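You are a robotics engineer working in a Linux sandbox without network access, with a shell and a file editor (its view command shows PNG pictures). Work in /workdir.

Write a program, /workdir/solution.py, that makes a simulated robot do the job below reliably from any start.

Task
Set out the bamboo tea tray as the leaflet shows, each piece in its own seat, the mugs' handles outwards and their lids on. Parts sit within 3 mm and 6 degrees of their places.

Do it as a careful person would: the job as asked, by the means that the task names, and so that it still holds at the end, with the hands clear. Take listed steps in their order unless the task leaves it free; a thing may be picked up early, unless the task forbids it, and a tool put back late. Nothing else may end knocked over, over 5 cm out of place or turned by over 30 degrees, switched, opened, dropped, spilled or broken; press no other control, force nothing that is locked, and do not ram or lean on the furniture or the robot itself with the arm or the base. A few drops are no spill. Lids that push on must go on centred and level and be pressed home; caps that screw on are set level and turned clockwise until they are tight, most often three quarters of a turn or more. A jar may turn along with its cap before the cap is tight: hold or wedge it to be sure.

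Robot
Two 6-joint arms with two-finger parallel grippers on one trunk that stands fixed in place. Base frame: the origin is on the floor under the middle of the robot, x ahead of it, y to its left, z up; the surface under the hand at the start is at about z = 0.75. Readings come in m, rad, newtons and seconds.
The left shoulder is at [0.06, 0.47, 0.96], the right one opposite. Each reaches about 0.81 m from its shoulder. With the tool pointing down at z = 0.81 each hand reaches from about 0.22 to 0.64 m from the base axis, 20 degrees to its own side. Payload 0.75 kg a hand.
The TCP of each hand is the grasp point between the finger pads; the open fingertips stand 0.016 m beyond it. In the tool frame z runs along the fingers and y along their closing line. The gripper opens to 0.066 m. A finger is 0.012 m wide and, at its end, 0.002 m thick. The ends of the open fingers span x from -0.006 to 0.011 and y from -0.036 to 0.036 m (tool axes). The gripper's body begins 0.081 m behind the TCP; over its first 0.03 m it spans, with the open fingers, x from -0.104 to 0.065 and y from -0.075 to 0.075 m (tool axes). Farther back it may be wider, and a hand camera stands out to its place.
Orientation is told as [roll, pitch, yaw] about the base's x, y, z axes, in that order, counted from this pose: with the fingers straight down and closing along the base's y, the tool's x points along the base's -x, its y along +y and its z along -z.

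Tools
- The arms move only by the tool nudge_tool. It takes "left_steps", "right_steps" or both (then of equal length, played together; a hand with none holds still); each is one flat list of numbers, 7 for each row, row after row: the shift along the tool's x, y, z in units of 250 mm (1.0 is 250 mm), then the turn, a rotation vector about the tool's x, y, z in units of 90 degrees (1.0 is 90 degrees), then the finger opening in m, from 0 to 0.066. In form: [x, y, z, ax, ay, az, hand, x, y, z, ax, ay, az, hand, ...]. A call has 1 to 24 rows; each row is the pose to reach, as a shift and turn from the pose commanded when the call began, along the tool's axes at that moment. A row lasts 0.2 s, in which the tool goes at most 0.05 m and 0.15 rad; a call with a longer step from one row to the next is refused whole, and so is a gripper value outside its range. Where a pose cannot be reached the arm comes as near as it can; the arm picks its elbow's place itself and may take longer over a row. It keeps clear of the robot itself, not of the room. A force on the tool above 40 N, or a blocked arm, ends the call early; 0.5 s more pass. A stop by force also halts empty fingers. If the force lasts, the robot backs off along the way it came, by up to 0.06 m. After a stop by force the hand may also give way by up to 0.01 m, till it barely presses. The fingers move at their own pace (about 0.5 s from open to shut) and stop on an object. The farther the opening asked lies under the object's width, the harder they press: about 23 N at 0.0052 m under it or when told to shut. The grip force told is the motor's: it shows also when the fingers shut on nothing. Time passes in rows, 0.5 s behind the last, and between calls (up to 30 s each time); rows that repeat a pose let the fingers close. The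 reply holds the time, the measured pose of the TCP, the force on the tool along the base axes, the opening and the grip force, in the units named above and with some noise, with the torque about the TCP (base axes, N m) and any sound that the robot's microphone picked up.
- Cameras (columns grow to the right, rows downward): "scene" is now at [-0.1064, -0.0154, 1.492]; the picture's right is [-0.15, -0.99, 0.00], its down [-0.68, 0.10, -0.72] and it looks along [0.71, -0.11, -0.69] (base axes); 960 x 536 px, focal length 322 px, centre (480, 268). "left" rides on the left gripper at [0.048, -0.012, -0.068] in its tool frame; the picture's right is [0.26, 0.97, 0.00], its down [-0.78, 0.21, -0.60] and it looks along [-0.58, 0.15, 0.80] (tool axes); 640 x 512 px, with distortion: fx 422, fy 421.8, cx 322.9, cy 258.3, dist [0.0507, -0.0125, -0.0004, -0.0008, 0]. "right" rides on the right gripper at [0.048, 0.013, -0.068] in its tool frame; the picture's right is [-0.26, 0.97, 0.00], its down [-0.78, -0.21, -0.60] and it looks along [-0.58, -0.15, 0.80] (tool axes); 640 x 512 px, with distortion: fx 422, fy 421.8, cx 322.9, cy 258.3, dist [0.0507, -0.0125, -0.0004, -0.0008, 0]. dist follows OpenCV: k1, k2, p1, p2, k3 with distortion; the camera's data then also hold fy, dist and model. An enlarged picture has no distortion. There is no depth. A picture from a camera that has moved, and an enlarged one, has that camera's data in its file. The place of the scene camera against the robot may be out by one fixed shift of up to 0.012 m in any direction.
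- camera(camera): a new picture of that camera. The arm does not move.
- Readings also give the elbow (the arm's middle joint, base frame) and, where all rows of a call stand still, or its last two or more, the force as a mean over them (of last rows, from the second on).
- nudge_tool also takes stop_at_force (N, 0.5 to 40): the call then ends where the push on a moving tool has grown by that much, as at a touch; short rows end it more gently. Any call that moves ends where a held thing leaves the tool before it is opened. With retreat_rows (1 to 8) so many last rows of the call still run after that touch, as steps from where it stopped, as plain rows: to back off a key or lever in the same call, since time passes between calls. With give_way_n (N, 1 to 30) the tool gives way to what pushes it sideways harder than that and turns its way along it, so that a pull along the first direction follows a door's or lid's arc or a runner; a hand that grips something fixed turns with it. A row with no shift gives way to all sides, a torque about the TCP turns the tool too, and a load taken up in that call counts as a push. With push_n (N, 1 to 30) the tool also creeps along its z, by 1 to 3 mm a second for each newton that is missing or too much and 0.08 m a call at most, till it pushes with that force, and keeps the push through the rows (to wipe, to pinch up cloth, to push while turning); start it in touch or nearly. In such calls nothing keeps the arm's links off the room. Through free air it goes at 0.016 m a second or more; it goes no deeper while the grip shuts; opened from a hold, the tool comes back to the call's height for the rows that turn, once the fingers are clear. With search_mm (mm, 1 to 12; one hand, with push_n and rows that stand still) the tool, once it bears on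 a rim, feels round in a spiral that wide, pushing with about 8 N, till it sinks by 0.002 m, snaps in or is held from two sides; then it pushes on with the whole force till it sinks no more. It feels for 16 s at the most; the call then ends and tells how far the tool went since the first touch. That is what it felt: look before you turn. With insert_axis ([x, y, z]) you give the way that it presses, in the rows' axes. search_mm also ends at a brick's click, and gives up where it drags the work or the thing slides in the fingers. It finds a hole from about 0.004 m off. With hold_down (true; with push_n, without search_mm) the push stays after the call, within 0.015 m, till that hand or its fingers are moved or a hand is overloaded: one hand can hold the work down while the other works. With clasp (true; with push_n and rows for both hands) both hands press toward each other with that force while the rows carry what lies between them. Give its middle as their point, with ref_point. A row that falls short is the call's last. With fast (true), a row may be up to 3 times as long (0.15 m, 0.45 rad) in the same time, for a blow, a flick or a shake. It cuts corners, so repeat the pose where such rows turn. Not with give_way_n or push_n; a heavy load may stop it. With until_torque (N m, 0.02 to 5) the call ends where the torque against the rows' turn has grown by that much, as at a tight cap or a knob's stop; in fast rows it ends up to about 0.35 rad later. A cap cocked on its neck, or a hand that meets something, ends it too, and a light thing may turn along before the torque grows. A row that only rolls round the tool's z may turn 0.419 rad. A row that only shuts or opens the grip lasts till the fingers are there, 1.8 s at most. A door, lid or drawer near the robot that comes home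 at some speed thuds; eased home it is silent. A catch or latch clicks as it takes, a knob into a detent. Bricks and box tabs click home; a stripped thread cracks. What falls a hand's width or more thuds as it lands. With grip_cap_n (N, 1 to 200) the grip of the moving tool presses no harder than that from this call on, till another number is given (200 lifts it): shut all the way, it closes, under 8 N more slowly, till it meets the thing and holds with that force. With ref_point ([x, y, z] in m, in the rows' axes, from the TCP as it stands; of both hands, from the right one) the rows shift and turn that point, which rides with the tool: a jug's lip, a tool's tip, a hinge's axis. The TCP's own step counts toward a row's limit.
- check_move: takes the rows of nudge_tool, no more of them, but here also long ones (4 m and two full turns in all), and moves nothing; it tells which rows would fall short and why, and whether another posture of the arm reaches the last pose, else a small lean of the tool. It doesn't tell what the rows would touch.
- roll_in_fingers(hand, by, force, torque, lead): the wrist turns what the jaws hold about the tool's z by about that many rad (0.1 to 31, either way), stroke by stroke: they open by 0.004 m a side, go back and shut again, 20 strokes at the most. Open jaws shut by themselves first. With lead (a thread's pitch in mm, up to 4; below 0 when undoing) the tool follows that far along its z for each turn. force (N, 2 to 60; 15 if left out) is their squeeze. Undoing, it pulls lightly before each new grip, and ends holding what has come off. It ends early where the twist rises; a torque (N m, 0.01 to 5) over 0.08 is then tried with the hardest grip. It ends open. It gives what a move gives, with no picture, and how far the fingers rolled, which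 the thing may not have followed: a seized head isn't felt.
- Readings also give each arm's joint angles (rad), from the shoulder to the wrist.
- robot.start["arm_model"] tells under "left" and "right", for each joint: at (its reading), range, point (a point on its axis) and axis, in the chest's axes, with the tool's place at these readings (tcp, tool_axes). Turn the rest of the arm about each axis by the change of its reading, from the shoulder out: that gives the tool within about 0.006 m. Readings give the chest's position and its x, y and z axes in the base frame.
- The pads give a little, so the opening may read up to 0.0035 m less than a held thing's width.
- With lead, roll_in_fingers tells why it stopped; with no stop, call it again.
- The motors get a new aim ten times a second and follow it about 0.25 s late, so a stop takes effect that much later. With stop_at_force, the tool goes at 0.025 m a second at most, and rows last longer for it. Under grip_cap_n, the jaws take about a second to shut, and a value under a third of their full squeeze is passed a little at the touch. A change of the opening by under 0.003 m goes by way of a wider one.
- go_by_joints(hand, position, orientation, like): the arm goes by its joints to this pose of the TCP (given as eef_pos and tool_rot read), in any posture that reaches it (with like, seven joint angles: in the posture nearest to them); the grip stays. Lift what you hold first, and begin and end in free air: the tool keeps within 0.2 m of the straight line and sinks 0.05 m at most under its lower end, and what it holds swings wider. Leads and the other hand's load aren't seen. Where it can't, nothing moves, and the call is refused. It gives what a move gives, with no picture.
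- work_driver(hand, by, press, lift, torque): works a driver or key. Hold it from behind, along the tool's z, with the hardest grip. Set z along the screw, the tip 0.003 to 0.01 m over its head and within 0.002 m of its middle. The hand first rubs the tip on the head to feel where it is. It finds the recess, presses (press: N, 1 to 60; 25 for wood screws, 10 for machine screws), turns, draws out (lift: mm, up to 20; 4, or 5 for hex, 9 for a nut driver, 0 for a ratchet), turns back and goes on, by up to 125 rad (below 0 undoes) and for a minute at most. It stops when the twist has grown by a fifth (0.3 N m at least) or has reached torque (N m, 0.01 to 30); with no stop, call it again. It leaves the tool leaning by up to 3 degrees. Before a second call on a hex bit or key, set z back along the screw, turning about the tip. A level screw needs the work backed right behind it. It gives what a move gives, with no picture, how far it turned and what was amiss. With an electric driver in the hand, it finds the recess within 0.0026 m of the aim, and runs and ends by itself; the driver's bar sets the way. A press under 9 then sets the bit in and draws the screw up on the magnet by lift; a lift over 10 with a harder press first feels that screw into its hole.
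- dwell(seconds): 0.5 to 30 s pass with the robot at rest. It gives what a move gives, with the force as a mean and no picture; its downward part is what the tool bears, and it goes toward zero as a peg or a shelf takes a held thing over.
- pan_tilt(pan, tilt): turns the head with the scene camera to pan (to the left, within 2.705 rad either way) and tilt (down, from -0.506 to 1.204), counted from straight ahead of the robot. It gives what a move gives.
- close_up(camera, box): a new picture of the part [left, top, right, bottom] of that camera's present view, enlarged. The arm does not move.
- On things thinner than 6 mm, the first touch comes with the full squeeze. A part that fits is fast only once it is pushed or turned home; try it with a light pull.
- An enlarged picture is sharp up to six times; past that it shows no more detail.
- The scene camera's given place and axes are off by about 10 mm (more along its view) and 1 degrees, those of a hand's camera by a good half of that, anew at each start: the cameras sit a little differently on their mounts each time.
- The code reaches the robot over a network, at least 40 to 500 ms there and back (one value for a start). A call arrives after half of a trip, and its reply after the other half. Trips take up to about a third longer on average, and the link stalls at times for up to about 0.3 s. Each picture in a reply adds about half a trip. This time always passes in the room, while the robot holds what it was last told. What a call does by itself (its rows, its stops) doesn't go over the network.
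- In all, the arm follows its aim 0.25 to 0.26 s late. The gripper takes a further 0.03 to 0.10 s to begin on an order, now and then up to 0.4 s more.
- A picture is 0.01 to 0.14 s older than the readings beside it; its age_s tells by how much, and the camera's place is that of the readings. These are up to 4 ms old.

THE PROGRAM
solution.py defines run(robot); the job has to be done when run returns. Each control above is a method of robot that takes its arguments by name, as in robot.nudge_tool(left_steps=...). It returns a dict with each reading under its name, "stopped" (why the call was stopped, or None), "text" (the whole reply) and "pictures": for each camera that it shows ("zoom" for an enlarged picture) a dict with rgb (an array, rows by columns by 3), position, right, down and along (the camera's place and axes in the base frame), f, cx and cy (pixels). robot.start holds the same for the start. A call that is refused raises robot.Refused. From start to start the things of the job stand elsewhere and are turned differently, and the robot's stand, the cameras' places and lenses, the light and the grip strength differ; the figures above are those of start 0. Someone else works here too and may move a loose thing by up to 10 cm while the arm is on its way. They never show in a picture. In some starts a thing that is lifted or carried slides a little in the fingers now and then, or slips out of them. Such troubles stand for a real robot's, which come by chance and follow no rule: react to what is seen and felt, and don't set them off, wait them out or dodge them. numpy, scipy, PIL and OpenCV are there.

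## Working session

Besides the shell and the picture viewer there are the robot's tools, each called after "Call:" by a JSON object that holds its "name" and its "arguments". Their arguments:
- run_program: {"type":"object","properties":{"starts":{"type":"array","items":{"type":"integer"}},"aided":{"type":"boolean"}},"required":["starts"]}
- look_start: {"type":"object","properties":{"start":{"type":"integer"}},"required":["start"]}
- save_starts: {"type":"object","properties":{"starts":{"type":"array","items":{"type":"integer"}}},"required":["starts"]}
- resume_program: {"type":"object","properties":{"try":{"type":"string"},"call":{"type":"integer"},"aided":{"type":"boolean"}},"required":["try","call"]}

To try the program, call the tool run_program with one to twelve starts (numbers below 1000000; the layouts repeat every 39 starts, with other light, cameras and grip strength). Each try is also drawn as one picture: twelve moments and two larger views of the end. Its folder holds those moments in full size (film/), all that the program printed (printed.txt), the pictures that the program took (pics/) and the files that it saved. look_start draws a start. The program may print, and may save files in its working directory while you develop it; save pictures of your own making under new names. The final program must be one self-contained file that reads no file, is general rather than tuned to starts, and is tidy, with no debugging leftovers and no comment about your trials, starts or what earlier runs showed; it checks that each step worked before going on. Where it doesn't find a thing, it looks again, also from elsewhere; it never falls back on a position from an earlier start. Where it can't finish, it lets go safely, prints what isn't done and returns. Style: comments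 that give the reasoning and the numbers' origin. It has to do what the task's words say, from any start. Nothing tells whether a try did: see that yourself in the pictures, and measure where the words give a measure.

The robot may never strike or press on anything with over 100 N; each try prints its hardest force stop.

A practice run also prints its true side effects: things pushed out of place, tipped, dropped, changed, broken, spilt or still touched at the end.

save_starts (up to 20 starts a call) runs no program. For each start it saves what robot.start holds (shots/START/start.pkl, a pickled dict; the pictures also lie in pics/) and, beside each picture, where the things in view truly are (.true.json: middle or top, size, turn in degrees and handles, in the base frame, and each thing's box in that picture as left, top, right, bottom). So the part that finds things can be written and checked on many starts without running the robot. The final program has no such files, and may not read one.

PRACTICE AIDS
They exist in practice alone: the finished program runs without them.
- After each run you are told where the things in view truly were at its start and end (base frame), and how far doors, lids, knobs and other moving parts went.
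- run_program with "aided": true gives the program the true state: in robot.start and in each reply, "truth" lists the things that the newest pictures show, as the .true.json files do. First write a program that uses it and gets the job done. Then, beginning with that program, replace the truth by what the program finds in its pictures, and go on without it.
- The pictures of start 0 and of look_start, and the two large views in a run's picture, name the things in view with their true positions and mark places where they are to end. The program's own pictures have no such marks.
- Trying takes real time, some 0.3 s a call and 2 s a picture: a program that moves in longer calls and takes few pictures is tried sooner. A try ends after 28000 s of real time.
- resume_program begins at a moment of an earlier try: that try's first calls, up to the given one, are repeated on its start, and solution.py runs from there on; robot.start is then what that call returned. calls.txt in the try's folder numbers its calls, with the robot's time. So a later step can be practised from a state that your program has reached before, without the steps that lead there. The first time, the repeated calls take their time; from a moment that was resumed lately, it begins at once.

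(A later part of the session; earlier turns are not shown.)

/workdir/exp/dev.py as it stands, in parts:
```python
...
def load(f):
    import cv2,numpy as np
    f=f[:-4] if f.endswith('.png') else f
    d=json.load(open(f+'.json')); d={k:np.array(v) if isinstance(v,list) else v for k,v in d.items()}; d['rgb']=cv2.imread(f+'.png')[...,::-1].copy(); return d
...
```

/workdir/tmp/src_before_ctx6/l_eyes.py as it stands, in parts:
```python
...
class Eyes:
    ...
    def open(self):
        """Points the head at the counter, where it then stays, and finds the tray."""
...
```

```bash
cd /workdir && cat src/a_geom.py src/e_kin.py && cat exp/hooks.py && cat exp/mode.py && cat exp/edit.py exp/sum.sh exp/ck.sh
```

```text
import collections
import contextlib
import copy
import functools
import itertools

import cv2
import numpy as np
from scipy.spatial import Delaunay
from scipy.spatial.transform import Rotation

MM = 0.001
DEG = np.pi / 180
X, Y, Z = np.eye(3)
TABLE_Z = 0.75
SIDES = ("left", "right")


# --------------------------------------------------------------------------
# Rigid motions.  A pose is a 4x4 matrix; a twist is (turn, shift) in the base
# frame, so that a point p moves by turn x p + shift.
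# --------------------------------------------------------------------------

def turn(vector):
    return cv2.Rodrigues(np.asarray(vector, float))[0]


def turn_vector(rot):
    return Rotation.from_matrix(rot).as_rotvec()


def turn_angle(a, b):
    """The angle between the orientations of two poses."""
    return float(np.arccos(np.clip((np.sum(a[:3, :3] * b[:3, :3]) - 1) / 2, -1, 1)))


def pose_of(rot=None, pos=None):
    pose = np.eye(4)
    if rot is not None:
        pose[:3, :3] = rot
    if pos is not None:
        pose[:3, 3] = pos
    return pose


def inv(pose):
    out = np.zeros_like(pose)
    out[..., :3, :3] = np.swapaxes(pose[..., :3, :3], -1, -2)
    out[..., :3, 3] = -np.einsum("...ij,...j->...i", out[..., :3, :3], pose[..., :3, 3])
    out[..., 3, 3] = 1
    return out


def apply(pose, points):
    return points @ pose[:3, :3].T + pose[:3, 3]


def shifted(pose, shift):
    out = pose.copy()
    out[..., :3, 3] += shift
    return out


def turned_about(pose, point, vector):
    rot = turn(vector)
    return pose_of(rot, point - rot @ point) @ pose


def small_pose(six):
    """The pose of a turn (first three numbers) and a shift (last three)."""
    return pose_of(turn(six[:3]), six[3:])


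def six_of(pose):
    return np.concatenate([turn_vector(pose[:3, :3]), pose[:3, 3]])


def between(a, b, part):
    """The pose at that part of the straight way from a to b."""
    rot = a[:3, :3] @ turn(part * turn_vector(a[:3, :3].T @ b[:3, :3]))
    return pose_of(rot, a[:3, 3] + part * (b[:3, 3] - a[:3, 3]))


def skew(v):
    return np.array([[0, -v[2], v[1]], [v[2], 0, -v[0]], [-v[1], v[0], 0]])


def twist_map(pose):
    """Maps a small turn and shift along a pose's own axes to a base twist."""
    rot = pose[:3, :3]
    out = np.zeros((6, 6))
    out[:3, :3] = out[3:, 3:] = rot
    out[3:, :3] = skew(pose[:3, 3]) @ rot
    return out


def unit(v):
    return v / (np.linalg.norm(v, axis=-1, keepdims=True) + 1e-12)


def wrapped(angle):
    return (angle + np.pi) % (2 * np.pi) - np.pi


def upright_turn(axis):
    """The least turn that brings an axis onto the vertical."""
    cross = np.cross(axis, Z)
    if np.linalg.norm(cross) < 1e-6:
        return np.eye(3) if axis[2] > 0 else turn(np.pi * X)
    return turn(unit(cross) * np.arccos(np.clip(axis[2], -1, 1)))


# --------------------------------------------------------------------------
# The arms' geometry, from robot.start["arm_model"]: waist, shoulder, elbow,
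# forearm roll, wrist pitch and wrist roll.  Here both arms count their angles
# alike; the left arm's readings have the opposite sign at three joints.
# --------------------------------------------------------------------------

SHOULDER = {"left": np.array([0.06, 0.47, 0.96]), "right": np.array([0.06, -0.47, 0.96])}
READING_SIGN = {"left": np.array([-1, 1, 1, -1, 1, -1]), "right": np.ones(6)}
UPPER_ARM = np.array([0.0596, 0.0, 0.30])
FOREARM = 0.30
ARM_SPAN = np.linalg.norm(UPPER_ARM) + FOREARM
WRIST_TO_TCP = 0.1998
# The joints' ranges, less what their aims may lie beyond them.
JOINT_RANGE = np.array([[-3.0, -1.75, 0.1, -3.0, -1.75, -3.0], [3.0, 1.2, 3.0, 3.0, 2.1, 3.0]])
FINGERS_DOWN = np.diag([-1.0, 1.0, -1.0])  # the tool's axes at roll, pitch and yaw zero


def about(axis, angles):
    """Rotation matrices about the y (1) or z (2) axis for an array of angles."""
    i, j = (axis + 1) % 3, (axis + 2) % 3
    out = np.zeros(np.shape(angles) + (3, 3))
    out[..., axis, axis] = 1
    out[..., i, i] = out[..., j, j] = np.cos(angles)
    out[..., j, i] = np.sin(angles)
    out[..., i, j] = -out[..., j, i]
    return out


def chain(side, joints):
    """The tool's pose, and each joint's axis and a point on it."""
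    rot, place = np.eye(3), SHOULDER[side]
    axes, places = [], []
    links = (0 * Z, UPPER_ARM, FOREARM * Z, 0 * Z, 0 * Z, WRIST_TO_TCP * Z)
    for angle, axis, link in zip(joints, (2, 1, 1, 2, 1, 2), links):
        axes.append(rot[:, axis])
        places.append(place)
        rot = rot @ about(axis, angle)
        place = place + rot @ link
    return pose_of(rot, place), np.array(axes), np.array(places)


def joint_twists(axes, places):
    """The tool's twist for a turn of each joint (6 x 6)."""
    return np.vstack([axes.T, np.cross(places, axes).T])


def joints_for(side, poses):
    """Joint angles (elbow up, wrist bent down) for tool poses, and the reach to spare."""
    wrist = poses[..., :3, 3] - WRIST_TO_TCP * poses[..., :3, 2] - SHOULDER[side]
    waist = np.arctan2(wrist[..., 1], wrist[..., 0])
    span = np.linalg.norm(wrist, axis=-1)
    upper, crank = np.linalg.norm(UPPER_ARM), np.arctan2(UPPER_ARM[0], UPPER_ARM[2])
    bend = np.arccos(np.clip((span ** 2 - upper ** 2 - FOREARM ** 2) / (2 * upper * FOREARM), -1, 1))
    shoulder = (np.arccos(wrist[..., 2] / span) - crank
                - np.arctan2(FOREARM * np.sin(bend), upper + FOREARM * np.cos(bend)))
    elbow = bend + crank
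    rest = np.swapaxes(about(2, waist) @ about(1, shoulder + elbow), -1, -2) @ poses[..., :3, :3]
    joints = np.stack([waist, shoulder, elbow, np.arctan2(rest[..., 1, 2], rest[..., 0, 2]),
                       np.arccos(np.clip(rest[..., 2, 2], -1, 1)),
                       np.arctan2(rest[..., 2, 1], -rest[..., 2, 0])], axis=-1)
    return joints, ARM_SPAN - span


def weight_torques(tool, axes, places, load=0.0):
    """What the links' weight puts on each joint (N m); masses as on arms of this size."""
    elbow, wrist = places[2], places[3]
    masses = [(0.8, 0.35 * places[1] + 0.65 * elbow, 2), (0.75, 0.35 * elbow + 0.65 * wrist, 4),
              (0.7, tool[:3, 3] - 0.11 * tool[:3, 2] - 0.012 * tool[:3, 0], 6),
              (load, tool[:3, 3], 6)]
    torques = np.zeros(6)
    for mass, point, count in masses:
        arms = point - places[:count]
        torques[:count] += 9.81 * mass * (axes[:count, 1] * arms[:, 0] - axes[:count, 0] * arms[:, 1])
    return torques


def read_pose(reading, side):
    rot = Rotation.from_euler("xyz", reading[side + "_tool_rot"]).as_matrix() @ FINGERS_DOWN
    return pose_of(rot, reading[side + "_eef_pos"])




# ===== development hooks (not part of the final program) =====
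import pickle as _pk, time as _t, traceback as _tb, json as _js, glob as _gl
cv2.setNumThreads(1)
np.set_printoptions(precision=1, suppress=True, linewidth=200)
_S = dict(log=None, t=0.0, truth=None, job=None, pic=0, calls=0)
_TN = {'bamboo':'tray','infuser mug':'mug','tea infuser':'infuser','lid':'lid','spoon':'spoon','organiser':'organiser','divider':'divider','milk':'milk','breakfast':'red carton','masala':'yellow carton','mint':'green carton','sugar':'sugar stick','coffee':'coffee stick'}
def L(*a):
    if _S['log']: print('%6.1f c%d' % (_S['t'], _S['calls']), *a, file=_S['log'], flush=True)
class _Robot:
    def __init__(s, r): s.r = r; s.start = r.start; s.Refused = r.Refused
    def __getattr__(s, n):
        f = getattr(s.r, n)
        def g(**k):
            _S['calls'] += 1
            if _S['t'] > _S.get('limit', 1e9) or os.path.exists('/workdir/STOP'): raise SystemError('time limit')
            try: rep = f(**k)
            except s.Refused as e: L('REFUSED', n, str(e)[:200]); raise
            _S['t'] = rep.get('time', _S['t']); _S['truth'] = rep.get('truth', _S['truth']); _S['rep'] = rep
            if rep.get('stopped'): L('STOPPED', rep['stopped'])
            if n == 'nudge_tool':
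                extra = [l for l in rep['text'].split('\n') if not l.startswith(('left', 'right', 'time', 'chest', 'head'))]
                if extra: L('TEXT', ' | '.join(extra)[:300])
            return rep
        return g
def _wrap(cls, name, before=None, after=None):
    f = getattr(cls, name)
    def g(self, *a, **k):
        if before: before(self, *a, **k)
        t0 = _t.process_time()
        try: r = f(self, *a, **k)
        except (Trouble, Rethink) as e:
            if not getattr(e, 'seen', 0): L('TROUBLE in' if isinstance(e, Trouble) else 'NOTE rethink in', name, e); e.seen = 1
            raise
        _S['dt'] = _t.process_time() - t0
        if after: after(self, r, *a, **k)
        return r
    setattr(cls, name, g)
def _short(t): return ''.join(w[:3] for w in t.name.split())
def _state(sc): return dict(things=[(t.name, t.known, t.pose.copy()) for t in sc.boards + sc.pieces], home=sc.home)
def _after_observe(sc, res, view):
    _S['pic'] += 1
    if not hasattr(view, 'tag'): return
    L('  see', view.tag, ' '.join('%s:%.2f%s' % (_short(t), t.fit.support, '' if x else '!') for t, x in res.items() if x is not None))
    with open('looks.pkl', 'ab') as f:
        _pk.dump(dict(_state(sc), tag=view.tag, cam=view.pose.copy(), arms=[(a.side, a.pose.copy(), a.width, a.linkage.places.copy()) for a in sc.arms]), f)
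def _tag(self, v, *a, **k): v.tag = '%d_%s%s' % (_S['calls'], getattr(self, 'side', ''), 'zoom' if a and a[0] is not None else '')
def _tilt(T): return np.degrees(np.arccos(np.clip(-T[2, 2], -1, 1)))
def _legtext(l):
    return '%s cost %.1f w%.0f pad%s lean %.0f>%.0f %s' % (l.side, l.cost, l.width * 1e3, apply(l.grip, PAD) * 1e3, _tilt(l.gripped @ l.grip), _tilt(l.target @ l.grip),
        ('HAND ' + _legtext(l.taker)) if l.taker else 'seat drop %.0f' % (l.drop * 1e3) if l.seated else 'relay %s' % (l.target[:3, 3] * 1e3))
def _toseat():
    c = _S.get('carry'); P = c.seat.pose()
    return six_of(inv(P) @ c.piece.kind.aligned(c.piece.pose, P)) * [57.3, 57.3, 57.3, 1e3, 1e3, 1e3]
def _after_check(self, r, arm, piece, *a, **k):
    o = ''
    c = _S.get('carry'); leg = _S.get('leg')
    if c and c.piece is piece and leg:
        if arm.held and leg.side == arm.side: o += ' inhand %s' % (six_of(inv(leg.grip) @ c.grip_now(arm, leg)) * [57.3, 57.3, 57.3, 1e3, 1e3, 1e3])
        if leg.seated and c.seat.carrier() and (arm.held or piece.parent is not None): o += ' toseat %s' % _toseat()
    L(' check', piece.name, r, '%.2f' % getattr(getattr(piece, 'fit', None), 'support', -1), o, _truth(piece))
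def _truth(piece):
    if not _S['truth']: return ''
    c = [t for t in _S['truth'] if any(k in t['name'] and v == piece.name for k, v in _TN.items())]
    if not c: return ''
    t = min(c, key=lambda t: np.linalg.norm(np.array(t['centre']) - piece.middle))
    return 'est-true %s tilt %.0f/%s' % ((piece.middle - t['centre']) * 1e3, np.degrees(np.arccos(piece.pose[2, 2])), t['tilt'])
def _after_move(arm, r, path, pace, free=True):
    T = arm.linkage.at(path[-1])[0]
    L('   move %s pace %.1f miss %s dq %s F %s w %.1f' % (arm.side[0], pace * 1e3, arm.miss(T) * 1e3, (path[-1] - arm.joints) * 1e3, np.array(_S['rep'][arm.side + '_wrist_force']), arm.width * 1e3))
def _dump(sc, name): _pk.dump(dict(_state(sc), clutter=sc.clutter[::3, ::3], suspected=sc.suspected[::3, ::3], ground=sc.open_ground[::3, ::3], cam=sc.camera.pose), open(name, 'wb'))
def _after_survey(self, r):
    sc = self.scene
    L('SURVEY missing', [t.name for t in sc.boards + sc.pieces if not t.known], 'cpu %.0f' % _S['dt'])
    if not _S.get('surveyed'): _dump(sc, 'survey.pkl')
    _dump(sc, 'last_survey.pkl')
    _S['surveyed'] = 1
def _before_carry(self, leg):
    _S['carry'] = self; _S['leg'] = leg
    L('CARRY', self.piece.name, self.piece.middle * 1e3, 'tilt %.0f' % np.degrees(np.arccos(self.piece.pose[2, 2])), 'seat', self.seat.place * 1e3, _legtext(leg), 'cpu %.0f' % _t.process_time())
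def _before_leg(self, leg, n):
    if leg is not _S['leg'] and leg is not _S['leg'].taker: L('NOTE new leg', _legtext(leg))
    _S['leg'] = leg; L(' ' + n)
def _after_settle(arm, r, pose, within, point=PAD):
    if arm.held and _S['leg'].seated: L('  settled', arm.held.name, _toseat())
def _after_review(job, r):
    now = [bool(s.piece) for s in job.seats]
    if now != _S.get('seated'): L('SEATED', ''.join('#' if x else '.' for x in now))
    _S['seated'] = now
_wrap(Scene, 'observe', after=_after_observe)
_wrap(Scene, 'follow_fingers', after=lambda s, f, v, a: L('NOTE fingers', f))
_wrap(Scene, 'enter', after=lambda s, r, v, t, f, *a: L('  found', t.name, '%.2f' % f.merit, t.middle * 1e3, 'tilt %.0f' % np.degrees(np.arccos(t.pose[2, 2])), _truth(t)))
_wrap(Scene, 'refind', after=lambda s, r, v, p: L('  refind', p.name, r, 'cpu %.1f' % _S['dt']))
_wrap(Scene, 'refind_held', after=lambda s, r, v, p: L('NOTE refind_held', p.name, r))
_wrap(Arm, 'view', after=_tag); _wrap(Eyes, 'zoom', after=_tag)
_wrap(Arm, 'move', after=_after_move); _wrap(Arm, 'settle', after=_after_settle)
_wrap(Arm, 'set_fingers', after=lambda a, r, o: L('   fingers %s asked %.1f read %.1f' % (a.side[0], o * 1e3, a.width * 1e3)))
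_wrap(Eyes, 'check', after=_after_check); _wrap(Eyes, 'survey', after=_after_survey)
_wrap(Eyes, 'glance', after=lambda s, r: L('  glance' if r else 'NOTE glance', r, [t.name for t in s.scene.things() if t.misses], 'cpu %.1f' % _S['dt']))
_wrap(Carry, 'run', before=_before_carry)
_wrap(Carry, 'stroke', after=lambda c, h, arm, leg, goal, aside: L('  STROKE', c.piece.name, 'goal %.1f got %.1f' % (goal * 1e3, h * 1e3), _toseat(), 'bend %.2f wrist %.2f' % (arm.joints[2] - 0.196, arm.joints[4])))
_wrap(Moves, 'post_watcher', after=lambda m, a, *k: L('  watcher', a and a.pose[:3, 3] * 1e3, 'cpu %.1f' % _S['dt']))
_wrap(Job, 'next_route', after=lambda s, r, seats: L('plan cpu %.1f' % _S['dt'], 'NO ROUTE %s' % [x.kind.name for x in seats] if not r else ''))
_wrap(Job, 'recover', before=lambda s: L('RECOVER'))
_wrap(Job, 'review', after=_after_review)
_wrap(Job, 'begin', after=lambda s, r: _dump(s.scene, 'calibrated.pkl'))
_wrap(Moves, 'hunt', before=lambda s, w: L('NOTE hunt', [p.name for p in w if not p.known]))
_wrap(Job, '__init__', after=lambda s, *a: _S.update(job=s))
for _n in ('pick', 'pass_over', 'put_down'): _wrap(Carry, _n, before=lambda s, leg, n=_n: _before_leg(s, leg, n))
_run = run
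def run(robot):
    _S['log'] = open('log.txt', 'w')
    try:
        exec(open('/workdir/exp/mode.py').read(), globals())
        mode(_Robot(robot))
    except Exception:
        L(_tb.format_exc()); print(_tb.format_exc().splitlines()[-1])
    L('END cpu %.0f' % _t.process_time())
def mode(robot):
    start = int(os.getcwd().split('start')[-1])
    _S['limit'] = 620
    job = Job(robot); job.begin(); st = job.steps
    parts = [[st[0][:1], st[1][:2], st[2]], [st[0][1:], st[1][2:]], [st[3][2:], st[4], st[5], st[3][:2]]]
    job.steps = parts[{2: 0, 10: 0, 8: 0, 3: 1, 6: 1, 11: 1, 9: 2, 13: 2}[start]]
    job.work()
def sub(path, old, new, count=1):
    path = path if path.startswith('/') else '/workdir/' + (path if '/' in path else 'src/' + path)
    s = open(path).read()
    assert old in s, (path, old[:70])
    open(path, 'w').write(s.replace(old, new, count))
def span(path, first, last, new):
    """replaces from the start of `first` up to (not including) `last`"""
    path = path if path.startswith('/') else '/workdir/' + (path if '/' in path else 'src/' + path)
    s = open(path).read()
    a = s.index(first); b = s.index(last, a + 1) if last else len(s)
    open(path, 'w').write(s[:a] + new + s[b:])
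#!/bin/sh
# sum.sh run : one line for each carry, with the count of settles (pecks) and the troubles
awk '/CARRY|SEATED|TROUBLE|NO ROUTE|NOTE|STOPPED|REFUSED|SURVEY|END|Error/ {if(n) printf "   (%d pecks)\n", n; n=0; print} /settled/ {n++}' runs/$1/log.txt | grep -v "SEATED\|SURVEY missing \[\]\|NOTE fingers True" | sed -e 's/  */ /g' -e 's/\[ /[/g' -e 's/ \]/]/g' -e 's/\.[0-9]\([] ]\)/\1/g' -e 's/\.\([] ]\)/\1/g' -e 's/ seat \[[^]]*\]//' -e 's/pad\[[^]]*\] //g' | cut -c1-${W:-130}
#!/bin/sh
# ck.sh run from to [pattern] : compact raw log
awk -v a=$2 -v b=$3 '{n=substr($2,2)+0} n>=a&&n<=b' runs/$1/log.txt | grep -E "${4:-check|settled|TROUBLE|NOTE|CARRY|fingers|found|STOP}" | sed -e 's/  */ /g' -e 's/\[ /[/g' -e 's/ \]/]/g' -e 's/^ *[0-9.]* //' -e 's/ check [a-z ]* \([TF]\)[a-z]*/ \1/' -e 's/settled [a-z ]*/S /' -e 's/inhand /h/' -e 's/toseat /s/' -e 's/est-true /e/' | cut -c1-${W:-150}
```

```bash
cd /workdir && cat src/d_view.py
```

```text
# --------------------------------------------------------------------------
# Pictures: what the models should look like, and where their edges really are.
# --------------------------------------------------------------------------

def told_pose(picture):
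    """A camera's pose as told; the columns are the picture's right, down and along."""
    axes = np.column_stack([picture["right"], picture["down"], picture["along"]])
    return pose_of(Rotation.from_matrix(axes).as_matrix(), picture["position"])


class View:
    """An undistorted picture, and the camera whose estimated pose goes with it."""

    def __init__(self, picture, camera):
        self.camera = camera
        self.focal = float(picture["f"])
        self.centre = np.array([picture["cx"], picture["cy"]], float)
        rgb = np.ascontiguousarray(picture["rgb"])
        self.size = np.array(rgb.shape[1::-1])
        if picture.get("dist") is not None:
            lens = np.array([[self.focal, 0, self.centre[0]],
                             [0, picture.get("fy", self.focal), self.centre[1]], [0, 0, 1]])
            ideal = lens.copy()
            ideal[1, 1] = self.focal
            maps = cv2.initUndistortRectifyMap(lens, np.array(picture["dist"], float), None, ideal,
                                               rgb.shape[1::-1], cv2.CV_32FC2)
            rgb = cv2.remap(rgb, *maps, cv2.INTER_LINEAR, borderMode=cv2.BORDER_REPLICATE)
        else:
            self.centre -= 0.5  # told from the picture's corner; used from the first pixel's middle
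        self.rgb = rgb
        self.soft = cv2.GaussianBlur(rgb.astype(np.float32), (0, 0), 0.7)

    @property
    def pose(self):
        return self.camera.pose

    def local(self, points):
        pose = self.pose
        return (points - pose[:3, 3]) @ pose[:3, :3]

    def pixels(self, points):
        local = self.local(points)
        return self.centre + self.focal * local[..., :2] / np.maximum(local[..., 2:], 1e-4)

    def rays(self, pixels):
        """The directions through pixels in the camera's axes, of depth one."""
        flat = (pixels - self.centre) / self.focal
        return np.concatenate([flat, np.ones(flat.shape[:-1] + (1,))], axis=-1)

    def on_level(self, pixels, z):
        rays = self.rays(np.asarray(pixels, float)) @ self.pose[:3, :3].T
        return self.pose[:3, 3] + rays * (z - self.pose[2, 3]) / rays[..., 2:]

    def inside(self, pixels, border=0.0):
        return np.all((pixels >= border) & (pixels <= self.size - 1 - border), axis=-1)

    def box_about(self, point, focal):
        """The part of the picture about a point that, enlarged, has that focal length."""
        half = self.size / 2 * self.focal / focal
        middle = np.clip(self.pixels(point) + 0.5, half, self.size - half)
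        return [round(float(edge)) for edge in (*middle - half, *middle + half)]

    def sample(self, pixels, image=None):
        """Colours at an (n, m, 2) array of places."""
        return cv2.remap(self.soft if image is None else image, pixels.astype(np.float32), None,
                         cv2.INTER_LINEAR, borderMode=cv2.BORDER_REPLICATE)


class Sight:
    """The faces that a view has in front of it around some pixels, ready for casting rays."""

    def __init__(self, view, bodies, pixels):
        self.view = view
        low, high = pixels.min(axis=0, initial=1e9) - 2, pixels.max(axis=0, initial=-1e9) + 2
        corners, owners, colours = [np.zeros((0, 3, 3))], [np.zeros(0, int)], [np.zeros((0, 3))]
        back = inv(view.pose)
        for index, body in enumerate(bodies):
            mesh, relative = body.mesh, back @ body.pose
            bounds = apply(relative, mesh.bounds)
            if bounds[:, 2].max() < 0:
                continue
            if bounds[:, 2].min() > 0.002:
                flat = view.centre + view.focal * bounds[:, :2] / bounds[:, 2:]
                if np.any(flat.min(axis=0) > high) or np.any(flat.max(axis=0) < low):
                    continue
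            local = apply(relative, mesh.points)[mesh.triangles]
            facing = np.sum(mesh.normals @ relative[:3, :3].T * local[:, 0], axis=1) < 0
            facing &= local[:, :, 2].max(axis=1) > 0.004
            corners.append(local[facing])
            owners.append(np.full(facing.sum(), index))
            # The light comes from above: upright faces show about 0.6 of a level one.
            lit = 0.6 + 0.4 * np.maximum(mesh.normals[facing] @ body.pose[2, :3], -0.3)
            colours.append(mesh.colours[facing] * lit[:, None])
        self.corners, self.owners = np.vstack(corners), np.concatenate(owners)
        self.colours = np.vstack(colours)
        depth = self.corners[:, :, 2:]
        flat = view.centre + view.focal * self.corners[:, :, :2] / np.maximum(depth, 1e-4)
        near = depth.min(axis=1) < 0.002
        self.low = np.where(near, -1e9, flat.min(axis=1)).astype(np.float32)
        self.high = np.where(near, 1e9, flat.max(axis=1)).astype(np.float32)

    def cast(self, pixels):
        """Depth, owner (-1 for none) and expected colour of what each pixel shows."""
        depth = np.full(len(pixels), np.inf)
        owner = np.full(len(pixels), -1)
        colour = np.tile(np.array(COUNTER, float), (len(pixels), 1))
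        flat = pixels.astype(np.float32)
        pairs = [np.zeros((2, 0), int)]
        for part in np.array_split(np.argsort(flat[:, 0]), len(flat) // 150 + 1):
            if not len(part):
                continue
            faces = np.flatnonzero(np.all((self.low <= flat[part].max(axis=0))
                                          & (self.high >= flat[part].min(axis=0)), axis=1))
            u, v = flat[part, :1], flat[part, 1:]
            low, high = self.low[faces], self.high[faces]
            i, j = np.nonzero((u >= low[:, 0]) & (u <= high[:, 0])
                              & (v >= low[:, 1]) & (v <= high[:, 1]))
            pairs.append(np.array([part[i], faces[j]]))
        ray, face = np.hstack(pairs)
        way = self.view.rays(pixels)[ray]
        a, b, c = np.moveaxis(self.corners[face], 1, 0)
        bc = np.cross(b, c)
        parts = [np.einsum("ij,ij->i", way, side) for side in (bc, np.cross(c, a), np.cross(a, b))]
        hit = (parts[0] <= 0) & (parts[1] <= 0) & (parts[2] <= 0) & (sum(parts) < 0)
        far = np.einsum("ij,ij->i", a, bc)[hit] / sum(parts)[hit]
        order = np.argsort(-far)
        order = order[far[order] > 0.004]
        ray, face = ray[hit][order], face[hit][order]
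        depth[ray], owner[ray], colour[ray] = far[order], self.owners[face], self.colours[face]
        return depth, owner, colour


def outline_points(view, body, spacing, most):
    """Points along a body's creases and outlines, with their normals in the picture."""
    mesh = body.mesh
    eye = apply(inv(body.pose), view.pose[:3, 3])
    facing = np.sum(mesh.normals * (eye - mesh.points[mesh.triangles[:, 0]]), axis=1) > 0
    first, second = facing[mesh.edge_faces].T
    ends = apply(body.pose, mesh.points[mesh.edges[(first != second) | (mesh.creased & first)]])
    ends = ends[view.local(ends)[:, :, 2].min(axis=1) > 0.012]
    flat = view.pixels(ends)
    near = np.all((flat.max(axis=1) > -150) & (flat.min(axis=1) < view.size + 150), axis=1)
    ends, flat = ends[near], flat[near]
    way = flat[:, 1] - flat[:, 0]
    length = np.minimum(np.linalg.norm(way, axis=1), view.size[0])
    total = np.cumsum(length)
    if not len(total):
        return np.zeros((0, 3)), np.zeros((0, 2))
    step = max(spacing, total[-1] / most)
    marks = np.arange(step / 2, total[-1], step)
    edge = np.searchsorted(total, marks)
    part = 1 - (total[edge] - marks) / length[edge]
    points = ends[edge, 0] + part[:, None] * (ends[edge, 1] - ends[edge, 0])
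    return points, unit(way[edge][:, ::-1] * [1, -1])


def brightness_and_hue(logs):
    """Splits log colours into brightness and two numbers that shade leaves alone."""
    return logs.mean(axis=-1), np.stack([(logs[..., 0] - logs[..., 2]) / 2 ** 0.5,
                                         (2 * logs[..., 1] - logs[..., 0] - logs[..., 2]) / 6 ** 0.5],
                                        axis=-1)


def log_colour(rgb):
    return np.log(np.maximum(rgb, 0) + 8.0)  # the offset calms the grain in dark places


class Edges:
    """The edge points of a body that a view should show, with the step in colour at each."""

    def __init__(self, view, body, others, spacing=4.0, most=500):
        self.view = view
        bodies = [body] + others
        for density in (1, 4):  # of a large body that is mostly hidden, more points are tried
            points, normals = outline_points(view, body, spacing, most * density)
            pixels = view.pixels(points)
            keep = np.flatnonzero(view.inside(pixels, 6))
            sight = Sight(view, bodies, pixels[keep])
            keep = keep[sight.cast(pixels[keep])[0] > view.local(points[keep])[:, 2] - 0.7 * MM]
            if len(keep) > most / 4 or len(points) < 0.99 * most:
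                break
        self.total = len(points)
        offsets = 1.3 * normals[keep]
        depth, owner, colour = sight.cast(np.vstack([pixels[keep] - offsets, pixels[keep] + offsets]))
        veiled = np.array([each.veil for each in bodies] + [False])[owner].reshape(2, -1).any(axis=0)
        before, after = log_colour(colour).reshape(2, -1, 3)
        shown = ~veiled & (np.abs(after - before).max(axis=1) > 0.02)
        # Two like faces, one behind the other, still part at an outline.
        shown |= ~veiled & (np.ptp(np.minimum(depth, 9).reshape(2, -1), axis=0) > 5 * MM)
        keep = keep[shown]
        self.points, self.normals, self.pixels = points[keep], normals[keep], pixels[keep]
        self.step_light = (after - before)[shown].mean(axis=1)
        # In pixels: the blur, or from close by the models' error of about 0.3 mm.
        self.tolerance = np.maximum(0.3 * MM * view.focal / view.local(self.points)[:, 2], 1.0)
        paints = colour.reshape(2, -1, 3)[:, shown]
        hued = (paints.max(axis=2) > BLACK[0] + 0.1).all(axis=0)  # black takes on any hue around it
        self.step_hue = 0.8 * brightness_and_hue(np.log(paints[1] / paints[0]))[1] * hued[:, None]

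    def __len__(self):
        return len(self.points)

    def likeness(self, before, after, rows=slice(None)):
        """How well the step between two colours suits each edge's expected one (0 to 1)."""
        light, hue = brightness_and_hue(log_colour(after) - log_colour(before))
        want_light, want_hue = self.step_light[rows, None], self.step_hue[rows, None]
        wanted = np.linalg.norm(want_hue, axis=-1)
        strength = np.sqrt(light ** 2 + 2.5 * np.sum(hue ** 2, axis=-1))
        # Blur and colour cast scale a change of hue, so its direction counts, not its size.
        along = np.sum(hue * unit(want_hue), axis=-1)
        stray = np.linalg.norm(hue - np.clip(along, 0.25 * wanted, 1.3 * wanted)[..., None]
                               * unit(want_hue), axis=-1)
        # A sheen pales the brighter face, so a foreseen step in brightness excuses some hue.
        foreseen = np.sqrt(np.maximum(light * want_light, 0))
        fit = 1 / (1 + (stray / (0.05 + 0.1 * wanted + 0.1 * np.abs(light) + 0.2 * foreseen)) ** 2)
        # Where the hue must change, that tells an edge from a shadow's.  Elsewhere the
        # brightness has to do: shade can reverse its step, but seldom a large one.
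        by_hue = np.clip(wanted / 0.1 - 0.8, 0, 1)
        sign = np.where(light * want_light < 0, 0.15 + 0.7 * np.exp(-np.abs(want_light) / 0.2), 1.0)
        fit *= (by_hue * np.clip(along / (0.3 * wanted + 1e-6), 0.1, 1) * (0.7 + 0.3 * sign)
                + (1 - by_hue) * sign)
        return fit * strength ** 2 / (strength ** 2 + 0.07 ** 2)

    def best_shift(self, covariance):
        """The shift of all points in the picture that suits it best, and the search's pitch."""
        rows = np.linspace(0, len(self) - 1, min(len(self), 110)).astype(int)
        spread = np.sqrt(np.diag(covariance))
        reach = np.minimum(3 * spread + 2, 90)
        pitch = max(1.5, np.sqrt(reach.prod()) / 13)
        image = cv2.GaussianBlur(self.view.soft, (0, 0), 0.45 * pitch)
        axes = [np.arange(-(r // pitch), r // pitch + 1) * pitch for r in reach]
        shifts = np.stack(np.meshgrid(*axes), axis=-1).reshape(-1, 2)
        places = self.pixels[rows, None] + shifts
        across = (0.8 + 0.7 * pitch) * self.normals[rows, None]
        score = self.likeness(self.view.sample(places - across, image),
                              self.view.sample(places + across, image), rows)
        score = np.where(self.view.inside(places), score, score.mean()).mean(axis=0)
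        unlikely = np.sum(shifts @ np.linalg.inv(covariance + np.eye(2)) * shifts, axis=1)
        return shifts[np.argmax(score - 0.004 * unlikely)], pitch

    def search(self, shifts, reach):
        """Steps in colour along each normal: their offsets and their likeness, best first."""
        marks = np.arange(-reach - 3, reach + 3.1, 0.5)
        middle = self.pixels + shifts
        tangents = self.normals[:, ::-1] * [1, -1]
        line = middle[:, None] + marks[None, :, None] * self.normals[:, None]
        profile = sum(self.view.sample(line + k * tangents[:, None]) for k in (-1.5, 0, 1.5)) / 3
        slope = np.linalg.norm(profile[:, 2:] - profile[:, :-2], axis=-1)[:, 3:-3]
        like = self.likeness(profile[:, :-8], profile[:, 8:])[:, 1:-1]
        left, mid, right = slope[:, :-2], slope[:, 1:-1], slope[:, 2:]
        like *= (mid > left) & (mid >= right) & self.view.inside(line[:, 5:-5], 2)
        # Sharpening draws a faint false step on both sides of each strong one.
        like *= np.minimum(1.6 * mid / (cv2.dilate(mid, np.ones((1, 15))) + 1e-6), 1) ** 3
        offsets = marks[5:-5] + 0.25 * (left - right) / np.minimum(left - 2 * mid + right, -1e-6)
        offsets += np.sum(shifts * self.normals, axis=1)[:, None]
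        best = np.argsort(-like, axis=1)[:, :5]
        self.offsets = np.take_along_axis(offsets, best, axis=1)
        self.likes = np.take_along_axis(like, best, axis=1)

    def gradients(self, directions):
        """How far each point moves along a direction of the picture, per twist of its body."""
        local = self.view.local(self.points)
        flat = local[:, :2] / local[:, 2:]
        way = np.column_stack([directions, -np.sum(directions * flat, axis=1)])
        way = (way * self.view.focal / local[:, 2:]) @ self.view.pose[:3, :3].T
        return np.hstack([np.cross(self.points, way), way])

    def matches(self, expected, spread):
        """Each point's offset to its likeliest step, and the trust in it (0 to 1)."""
        weights = self.likes * np.exp(-0.5 * ((self.offsets - expected[:, None])
                                              / np.reshape(spread, (-1, 1))) ** 2)
        best = np.argmax(weights, axis=1)
        rows = np.arange(len(best))
        top = weights[rows, best]
        return self.offsets[rows, best], top / (weights.sum(axis=1) + 0.25)

    def confirmed(self, expected):
        """How well each point has a step at the expected offset that runs along its edge."""
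        likes = self.likes * np.exp(-0.5 * ((self.offsets - expected[:, None])
                                            / self.tolerance[:, None]) ** 2)
        middle = self.pixels + expected[:, None] * self.normals
        ways = np.stack([self.normals, self.normals[:, ::-1] * [1, -1]], axis=1)
        across, along = np.sum((self.view.sample(middle[:, None] + 1.2 * ways)
                                - self.view.sample(middle[:, None] - 1.2 * ways)) ** 2, axis=-1).T
        straight = np.clip((across / (across + along + 1e-6) - 0.55) / 0.3, 0, 1)
        return np.minimum(likes.max(axis=1) / 0.45, 1) * straight


class Fit:
    """A body's pose fitted to one view, starting from a guess with a covariance in its own axes.

    support: the share of its visible edges that the picture confirms.
    info, pull: curvature and slope of the picture's likelihood at the fitted pose.
    """

    FEWEST = 14  # edge points; fewer say nothing about a body

    def __init__(self, view, mesh, pose, prior, others):
        self.pose, self.support = pose, 0.0
        self.offset, self.info = np.zeros(6), np.zeros((6, 6))
        stiffness = np.linalg.inv(prior)
        doubt = prior
        for attempt in range(5):
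            edges = Edges(view, Body(mesh, self.pose), others)
            self.count, self.total = len(edges), edges.total
            if self.count < self.FEWEST:
                self.support = 0.0
                return
            own = twist_map(self.pose)
            slopes = edges.gradients(edges.normals) @ own
            step = np.zeros(6)
            if attempt == 0:
                step, doubt = self.slide(edges, own, prior)
            step = self.settle(edges, slopes, step, doubt, stiffness)
            self.offset += step
            self.pose = self.pose @ small_pose(step)
            moved = np.abs(slopes @ step).max()
            if moved < 1.5:
                break
            doubt = prior * min(1.0, (0.3 * moved) ** 2 / np.sum(slopes @ prior * slopes, axis=1).mean())
        self.pull = stiffness @ self.offset

    def score(self):
        """Confirmed edge points less a charge for all, so that hiding some gains nothing."""
        return (self.support - 0.3) * self.count / max(self.total, 1)

    def evidence(self):
        """How much of the picture a found thing explains; most things stand upright."""
        return (self.merit - 0.35) * self.count / max(self.total / 500, 1) * (1.3 if self.pose[2, 2] > 0.85 else 1.0)

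    @staticmethod
    def slide(edges, own, prior):
        """Where the guess is vague, first finds the shift of the whole outline."""
        across = np.array([edges.gradients(np.tile(way, (len(edges), 1))).mean(axis=0)
                           for way in np.eye(2)]) @ own
        spread = across @ prior @ across.T
        if np.diag(spread).max() < 2.5 ** 2:
            return np.zeros(6), prior
        shift, pitch = edges.best_shift(spread)
        gain = prior @ across.T @ np.linalg.inv(spread + pitch ** 2 * np.eye(2))
        return gain @ shift, prior - gain @ across @ prior

    def settle(self, edges, slopes, step, doubt, stiffness):
        """Pairs points with steps in colour, ever more narrowly, and solves for the pose."""
        own = twist_map(self.pose)
        shifts = np.column_stack([edges.gradients(np.tile(way, (len(edges), 1))) @ own @ step
                                  for way in np.eye(2)])
        spread = np.sqrt(np.sum(slopes @ doubt * slopes, axis=1))
        edges.search(shifts, int(min(2.5 * np.percentile(spread + 0.8 * edges.tolerance, 85), 24)))
        # Errors of model and blur run alike along an edge: some 60 points count, to half a pixel.
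        worth = min(1.0, 60 / len(edges)) / (0.5 * edges.tolerance) ** 2
        for narrowing in 0.65 ** np.arange(8):
            width = np.hypot(narrowing * spread, 0.7 * edges.tolerance)
            offsets, trust = edges.matches(slopes @ step, width)
            weighted = slopes.T * trust * worth * (0.7 * edges.tolerance / width)
            self.info = weighted @ slopes
            step = np.linalg.solve(self.info + stiffness, weighted @ offsets - stiffness @ self.offset)
        self.confirmed, self.pixels = edges.confirmed(slopes @ step), edges.pixels + shifts
        self.support = self.confirmed.mean()
        return step
```

```bash
cd /workdir && python3 - <<'E'
import json,glob,numpy as np,collections
names=collections.Counter()
for s in range(20):
    T=json.load(open(glob.glob(f'shots/{s}/pics/*scene.true.json')[0]))
    T=T if isinstance(T,list) else T.get('things',T)
    tray=[t for t in T if 'bamboo' in t['name'] and 'tray' in t['name']][0]
    c=np.array(tray['centre'])
    front=[(t['name'],np.round((np.array(t.get('centre',t.get('top')))-c)*1e3).astype(int).tolist()) for t in T if -0.26<np.array(t.get('centre',t.get('top')))[0]-c[0]<-0.11 and abs(np.array(t.get('centre',t.get('top')))[1]-c[1])<0.23]
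    sp=[(t['name'],np.round((np.array(t['centre'])-c)*1e3).astype(int).tolist(),np.round(np.array(t['size'])*1e3).astype(int).tolist()) for t in T if 'spoon' in t['name'] and np.array(t['size']).max()>0.126 or 'spoon' in t['name'] and np.array(t['size']).max()<0.12]
    print(s,np.round(c[:2],3),{k:v for k,v in tray.items() if 'turn' in k or 'yaw' in k},front,sp)
    names.update(t['name'] for t in T)
print(names)
E
cat src/g_search.py | sed -n 1,212p
```

```text
0 [0.54  0.005] {'yaw': -90.0} [('wooden mug lid', [-169, -17, -6])] []
1 [ 0.44  -0.095] {'yaw': -90.0} [('wooden mug lid', [-181, 145, -6])] []
2 [ 0.44  -0.045] {'yaw': -90.0} [('milk portion', [-202, -60, -7])] []
3 [ 0.49  -0.095] {'yaw': -90.0} [('tray spoon', [-185, 160, -14])] []
4 [ 0.49  -0.095] {'yaw': -90.0} [] []
5 [0.59  0.105] {'yaw': -90.0} [('tea infuser', [-191, 118, 12]), ('wooden mug lid', [-179, 14, -6])] []
6 [0.49  0.105] {'yaw': -90.0} [('wooden mug lid', [-174, 55, -6])] []
7 [0.54  0.005] {'yaw': -90.0} [('breakfast tea carton', [-169, -66, 12])] []
8 [ 0.44  -0.045] {'yaw': -90.0} [('milk portion', [-173, -46, -7])] []
9 [ 0.44  -0.045] {'yaw': -90.0} [('wooden mug lid', [-179, 136, -6])] []
10 [0.44  0.105] {'yaw': -90.0} [('tray spoon', [-129, 221, -7]), ('milk portion', [-181, -81, -7])] []
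11 [0.49  0.005] {'yaw': -90.0} [('tray spoon', [-196, 175, -14]), ('milk portion', [-169, -53, -7])] []
12 [0.44  0.155] {'yaw': -90.0} [('tray spoon', [-190, 148, -14]), ('breakfast tea carton', [-180, -164, 12])] []
13 [ 0.49  -0.095] {'yaw': -90.0} [('wooden mug lid', [-179, 186, -1]), ('tray spoon', [-177, 54, -14])] []
14 [ 0.49  -0.095] {'yaw': -90.0} [('tea infuser', [-177, -32, 12])] []
15 [ 0.44  -0.045] {'yaw': -90.0} [('wooden mug lid', [-169, 26, -6]), ('masala tea carton', [-171, -137, 12])] []
16 [0.44  0.055] {'yaw': -90.0} [('wooden mug lid', [-176, 15, -6])] []
17 [ 0.424 -0.057] {'yaw': -88.0} [('milk portion', [-172, -96, -7])] []
18 [0.44  0.005] {'yaw': -90.0} [('wooden mug lid', [-196, 79, -6]), ('milk portion', [-160, -161, -7])] []
19 [ 0.49  -0.095] {'yaw': -90.0} [] []
Counter({'infuser mug': 40, 'tea infuser': 40, 'wooden mug lid': 40, 'tray spoon': 40, 'divider': 40, 'milk portion': 40, 'bamboo tea tray': 20, 'tea organiser': 20, 'breakfast tea carton': 20, 'masala tea carton': 20})


# --------------------------------------------------------------------------
# Finding things whose place is not known.  Colour tells where to try, outlines
# of the ways a thing can lie are slid over these spots, and the best are fitted.
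# --------------------------------------------------------------------------

# Each paint's two hue numbers and their scatter, measured inside fitted outlines.
# The first three are the backdrop, by which a camera's colour cast is judged.
HUES = {COUNTER: (0.26, 0.06, 0.06, 0.025), BAMBOO: (0.49, 0.11, 0.08, 0.03),
        FELT: (-0.28, 0.06, 0.05, 0.025), WOOD: (0.60, -0.035, 0.2, 0.04),
        CHINA: (0.02, 0.03, 0.10, 0.025), FOIL: (-0.66, 0.03, 0.12, 0.04),
        RED: (0.74, -0.32, 0.18, 0.08), YELLOW: (0.92, 0.35, 0.15, 0.07),
        GREEN: (-0.05, 0.46, 0.12, 0.10)}
# Leans in degrees, each with the number of directions to try it in: upright,
# then lying or propped on a mat's edge, then propped on anything.
LEANS = ([(0, 1)], [(0, 1), (16, 6)], [(32, 9), (50, 12)])


@functools.cache
def stances(kind, stage):
    """The orientations to try for a thing at a stage of the search."""
    if kind.is_board:
        return [turn(a * Z) for a in np.arange(-30, 31, 3) * DEG]
    step = min(13 * MM / kind.mesh.radius, 20 * DEG) * (1.5 if stage == 2 else 1.0)
    yaws = np.linspace(0, 2 * np.pi, 2 * round(np.pi / step), endpoint=False)
    found = {}
    for rest, (lean, count) in itertools.product(kind.rests[:1 if stage == 0 else 9], LEANS[stage]):
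        for way, yaw in itertools.product(np.arange(count) * 2 * np.pi / count, yaws):
            rot = turn(lean * DEG * (turn(way * Z) @ X)) @ turn(yaw * Z) @ upright_turn(rest)
            if kind.spins == 0 or kind.twins:
                key = 4 * rot[:, 2]
            elif kind.name in ("spoon", "organiser"):  # a long thing's roll hardly shows
                key = np.concatenate([rest, 7 * rot[:, kind.spins - 1]])
            else:
                key = 4 * np.concatenate([np.outer(axis, axis).ravel() for axis in rot.T])
            found.setdefault(tuple(np.round(key, 0) + 0.0), rot)
    return list(found.values())


def silhouette(view, bodies):
    """The pixels that some bodies cover."""
    mask = np.zeros(view.size[::-1], np.uint8)
    for body in bodies:
        points, triangles = apply(body.pose, body.mesh.points), body.mesh.triangles
        corners = np.round(view.pixels(points).clip(-9e3, 9e3)).astype(np.int32)[triangles]
        shown = (view.local(points)[triangles, 2].min(axis=1) > 0.003) & np.all(
            (corners.max(axis=1) >= 0) & (corners.min(axis=1) < view.size), axis=1)
        for triangle in corners[shown]:
            cv2.fillConvexPoly(mask, triangle, 1)
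    return mask


def widened(mask, pixels):
    return cv2.dilate(mask, np.ones((2 * pixels + 1,) * 2, np.uint8))


class Search:
    """One picture, made ready for looking for things in it."""

    WAYS = 8  # directions of edges

    def __init__(self, view, scene):
        self.view, self.scene = view, scene
        light, hue = brightness_and_hue(log_colour(cv2.GaussianBlur(view.soft, (0, 0), 0.5)))
        grid = np.moveaxis(np.indices(view.size // 4), 0, -1).swapaxes(0, 1) * 4 + 1.5
        foot, top = (view.on_level(grid, TABLE_Z + z) for z in (0, 70 * MM))
        area = scene.on_counter(foot) | scene.on_counter(top) & (foot[..., 0] > top[..., 0] - 0.1)
        area &= view.rays(grid) @ view.pose[2, :3] < 0
        self.free = cv2.resize(area.astype(np.uint8), view.size, interpolation=cv2.INTER_NEAREST) > 0
        self.cover([body for body in scene.bodies() if body not in scene.boards])
        self.explained = np.zeros(self.free.shape, np.uint8)
        for board in scene.boards:
            if board.known:
                u, v = np.round(Edges(view, board, [], 2.0, 3000).pixels).astype(int).T
                self.explained[v, u] = 1
        self.explained = widened(self.explained, 2)
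        hue = (hue - self.colour_cast(hue[self.free][::7])).astype(np.float32)
        near = np.array([1 / (1 + ((hue[..., 0] - a) / wide) ** 2 / 3
                              + ((hue[..., 1] - b) / narrow) ** 2 / 3) ** 4
                         for a, b, wide, narrow in HUES.values()])
        self.paints = dict(zip(HUES, (near / (near.sum(axis=0) + 0.005)).astype(np.float16)))
        layers = np.dstack([light, 1.6 * hue]).astype(np.float32)
        dx, dy = (cv2.Sobel(layers, cv2.CV_32F, k, 1 - k) / 4 for k in (1, 0))
        steps = np.array([np.sum((float(np.cos(a)) * dx + float(np.sin(a)) * dy) ** 2, axis=-1)
                          for a in np.arange(self.WAYS) * np.pi / self.WAYS])
        strongest = steps.max(axis=0) + 1e-9
        self.steps = (255 * (steps / strongest) ** 4 * strongest / (strongest + 0.07 ** 2)).astype(np.uint8)

    @staticmethod
    def colour_cast(hues):
        """The least shift that brings the most pixels onto the backdrop's hues."""
        counts = np.histogram2d(*hues.T, bins=(200, 100), range=((-1, 1), (-0.5, 0.5)))[0]
        counts = np.sqrt(cv2.GaussianBlur(counts, (0, 0), 1.5, sigmaY=3) / max(len(hues), 1))
        i, j = np.mgrid[-22:23, -12:13]
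        score = sum(counts[i + round(100 * a) + 100, j + round(100 * b) + 50]
                    for a, b, _, _ in list(HUES.values())[:3]) * np.exp(-(i ** 2 + j ** 2) / 900)
        return (np.array([i.flat[score.argmax()], j.flat[score.argmax()]]) + 0.5) / 100

    def cover(self, bodies):
        self.free &= widened(silhouette(self.view, bodies), 1) == 0

    def paint_of(self, colours):
        return sum(self.paints[colour].astype(np.float32) for colour in colours) * self.free

    def painted(self, kind, pose):
        """How much more of a thing's colour there is inside its outline than just outside."""
        inside = silhouette(self.view, [Body(kind.mesh, pose)])
        around = (widened(inside, 5) > widened(inside, 2)) & self.free
        paint, shown = self.paint_of(kind.colours), (inside > 0) & self.free
        return (paint[shown].sum() / max(shown.sum(), 0.3 * inside.sum(), 1)
                - paint[around].sum() / max(around.sum(), 1))

    def spots(self, kind, most):
        """Pixels about which there is much of a thing's colour, each with its promise."""
        view = self.view
        scale = view.focal / np.linalg.norm(view.on_level(view.centre, TABLE_Z + kind.mesh.middle[2])
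                                            - view.pose[:3, 3])
        shrink = max(1.0, scale * kind.girth / 6)
        reach = scale * kind.mesh.radius / shrink
        for colour in kind.colours:
            paint = cv2.resize(self.paint_of([colour]), None, fx=1 / shrink, fy=1 / shrink,
                               interpolation=cv2.INTER_AREA)
            # Colour that goes on far beyond the thing's size belongs to something larger.
            paint = (cv2.GaussianBlur(paint, (0, 0), 0.25 * scale * kind.girth / shrink)
                     - (not kind.is_board) * cv2.GaussianBlur(paint, (0, 0), reach))
            for _ in range(most):
                _, top, _, at = cv2.minMaxLoc(paint)
                if top < 0.13:
                    break
                cv2.circle(paint, at, round(reach), 0, -1)
                pixel = np.minimum((np.array(at) + 0.5) * shrink, view.size - 1)
                whole = view.inside(pixel, 0.7 * reach * shrink)
                yield top * (1.0 if whole else 0.5) * (1.0 if colour == kind.colours[0] else 0.6), pixel

    def resting(self, kind, rot, pixel):
        """The pose in which a thing lies on what is under it, with its middle at a pixel."""
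        middle = rot @ kind.mesh.middle
        height = TABLE_Z + middle[2] - (kind.skin @ rot[2]).min()
        height -= self.scene.gap(kind, pose_of(rot, self.view.on_level(pixel, height) - middle))
        return pose_of(rot, self.view.on_level(pixel, height) - middle)

    def guesses(self, kind, spot, stage):
        """The best few poses about a spot, by how their outlines and colour suit the picture."""
        view = self.view
        level = self.resting(kind, np.eye(3), spot)
        radius = view.focal * kind.mesh.radius / view.local(apply(level, kind.mesh.middle))[2]
        pitch, half = max(radius / 22, 1.0), 56  # a window about the spot, one cell per pitch
        width = 2 * half + 1
        warp = np.column_stack([pitch * np.eye(2), spot - half * pitch])

        def window(image):
            cut = cv2.warpAffine(image, warp, (width, width),
                                 flags=cv2.INTER_NEAREST | cv2.WARP_INVERSE_MAP)
            return cv2.GaussianBlur(cut.astype(np.float32), (0, 0), 0.8)

        def cells(points):
            return (np.round((view.pixels(points) - spot) / pitch).clip(-35, 35).astype(int)
                    + half) @ [1, width]

        steps = np.ravel([window(widened(step, round(pitch / 2))) for step in self.steps]) / 255
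        paint = window(self.paint_of(kind.colours)).ravel()
        shifts = np.array([(u, v) for u in range(-20, 21) for v in range(-20, 21)
                           if u * u + v * v < 400 and (u + v) % 2 == 0])
        moves, inner, scored = shifts @ [1, width], kind.skin[::len(kind.skin) // 30], []
        for rot in stances(kind, stage):
            middle = rot @ kind.mesh.middle
            height = level[2, 3] + middle[2] - (kind.skin @ rot[2]).min()
            pose = pose_of(rot, view.on_level(spot, height) - middle)
            points, normals = outline_points(view, Body(kind.mesh, pose), 2.0, 70)
            if len(points) > 10:
                ways = np.round(np.arctan2(normals[:, 1], normals[:, 0]) * self.WAYS / np.pi)
                edge = cells(points) + ways.astype(int) % self.WAYS * width ** 2
                score = (steps[edge[:, None] + moves].mean(axis=0)
                         + 0.5 * paint[cells(apply(pose, inner))[:, None] + moves].mean(axis=0))
                scored.append((score.max(), rot, spot + pitch * shifts[score.argmax()]))
        scored.sort(key=lambda entry: -entry[0])
        chosen = [(rot, pixel) for _, rot, pixel in scored if rot[2, 2] > 0.9][:1]
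        for _, rot, pixel in scored:
            if len(chosen) < 2 + 2 * stage and all(kind.apart(rot, r) > 25 * DEG for r, _ in chosen):
                chosen.append((rot, pixel))
        return [self.resting(kind, rot, pixel) for rot, pixel in chosen]

    def tried(self, kind, pose, prior):
        """A fit, with a merit that also asks for the right colour and for room to lie there."""
        link = np.linalg.solve(twist_map(pose), self.view.camera.sway())
        if not self.scene.tray.known:  # till then the camera's own place is in doubt too
            prior = prior + link @ self.scene.belief.cov @ link.T
        fit = Fit(self.view, kind.mesh, pose, prior, self.scene.bodies())
        fit.view, fit.merit = self.view, 0.0
        if fit.support > 0.3 and self.scene.has_room(kind, fit.pose):
            u, v = np.round(fit.pixels).clip(0, self.view.size - 1).astype(int).T
            fresh = 1 - np.average(self.explained[v, u], weights=fit.confirmed)
            whole = self.view.inside(self.view.pixels(apply(fit.pose, kind.skin))).mean()
            fit.parts = (fit.support, self.painted(kind, fit.pose), fit.count / fit.total, fresh, whole)
            fit.merit = fit.support * np.prod(np.clip(
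                [self.painted(kind, fit.pose) / kind.plain, 0.55 + fit.count / fit.total,
                 1.4 * fresh, 0.1 + whole + 0.4 * kind.is_board], 0, 1))
        return fit

    def best(self, kind, spot, stage):
        """The fit about a spot that explains the most of the picture's edges."""
        prior = spreads(7 * DEG, 3 * MM, kind.mesh.middle)
        if kind.is_board:
            prior = spreads([0.005, 0.005, 0.04], [8 * MM, 8 * MM, 2 * MM])
        elif stage == 0:
            prior = spreads(np.array([1.5, 1.5, 7]) * DEG, np.array([3, 3, 1.5]) * MM, kind.mesh.middle)
        fits = [self.tried(kind, pose, prior) for pose in self.guesses(kind, spot, stage)]
        best = max(fits, key=Fit.evidence, default=None)
        if best and best.merit > 0.45:
            fits += [self.tried(kind, best.pose @ twin, prior) for twin in kind.twins]
        return max(fits, key=Fit.evidence, default=None)
```

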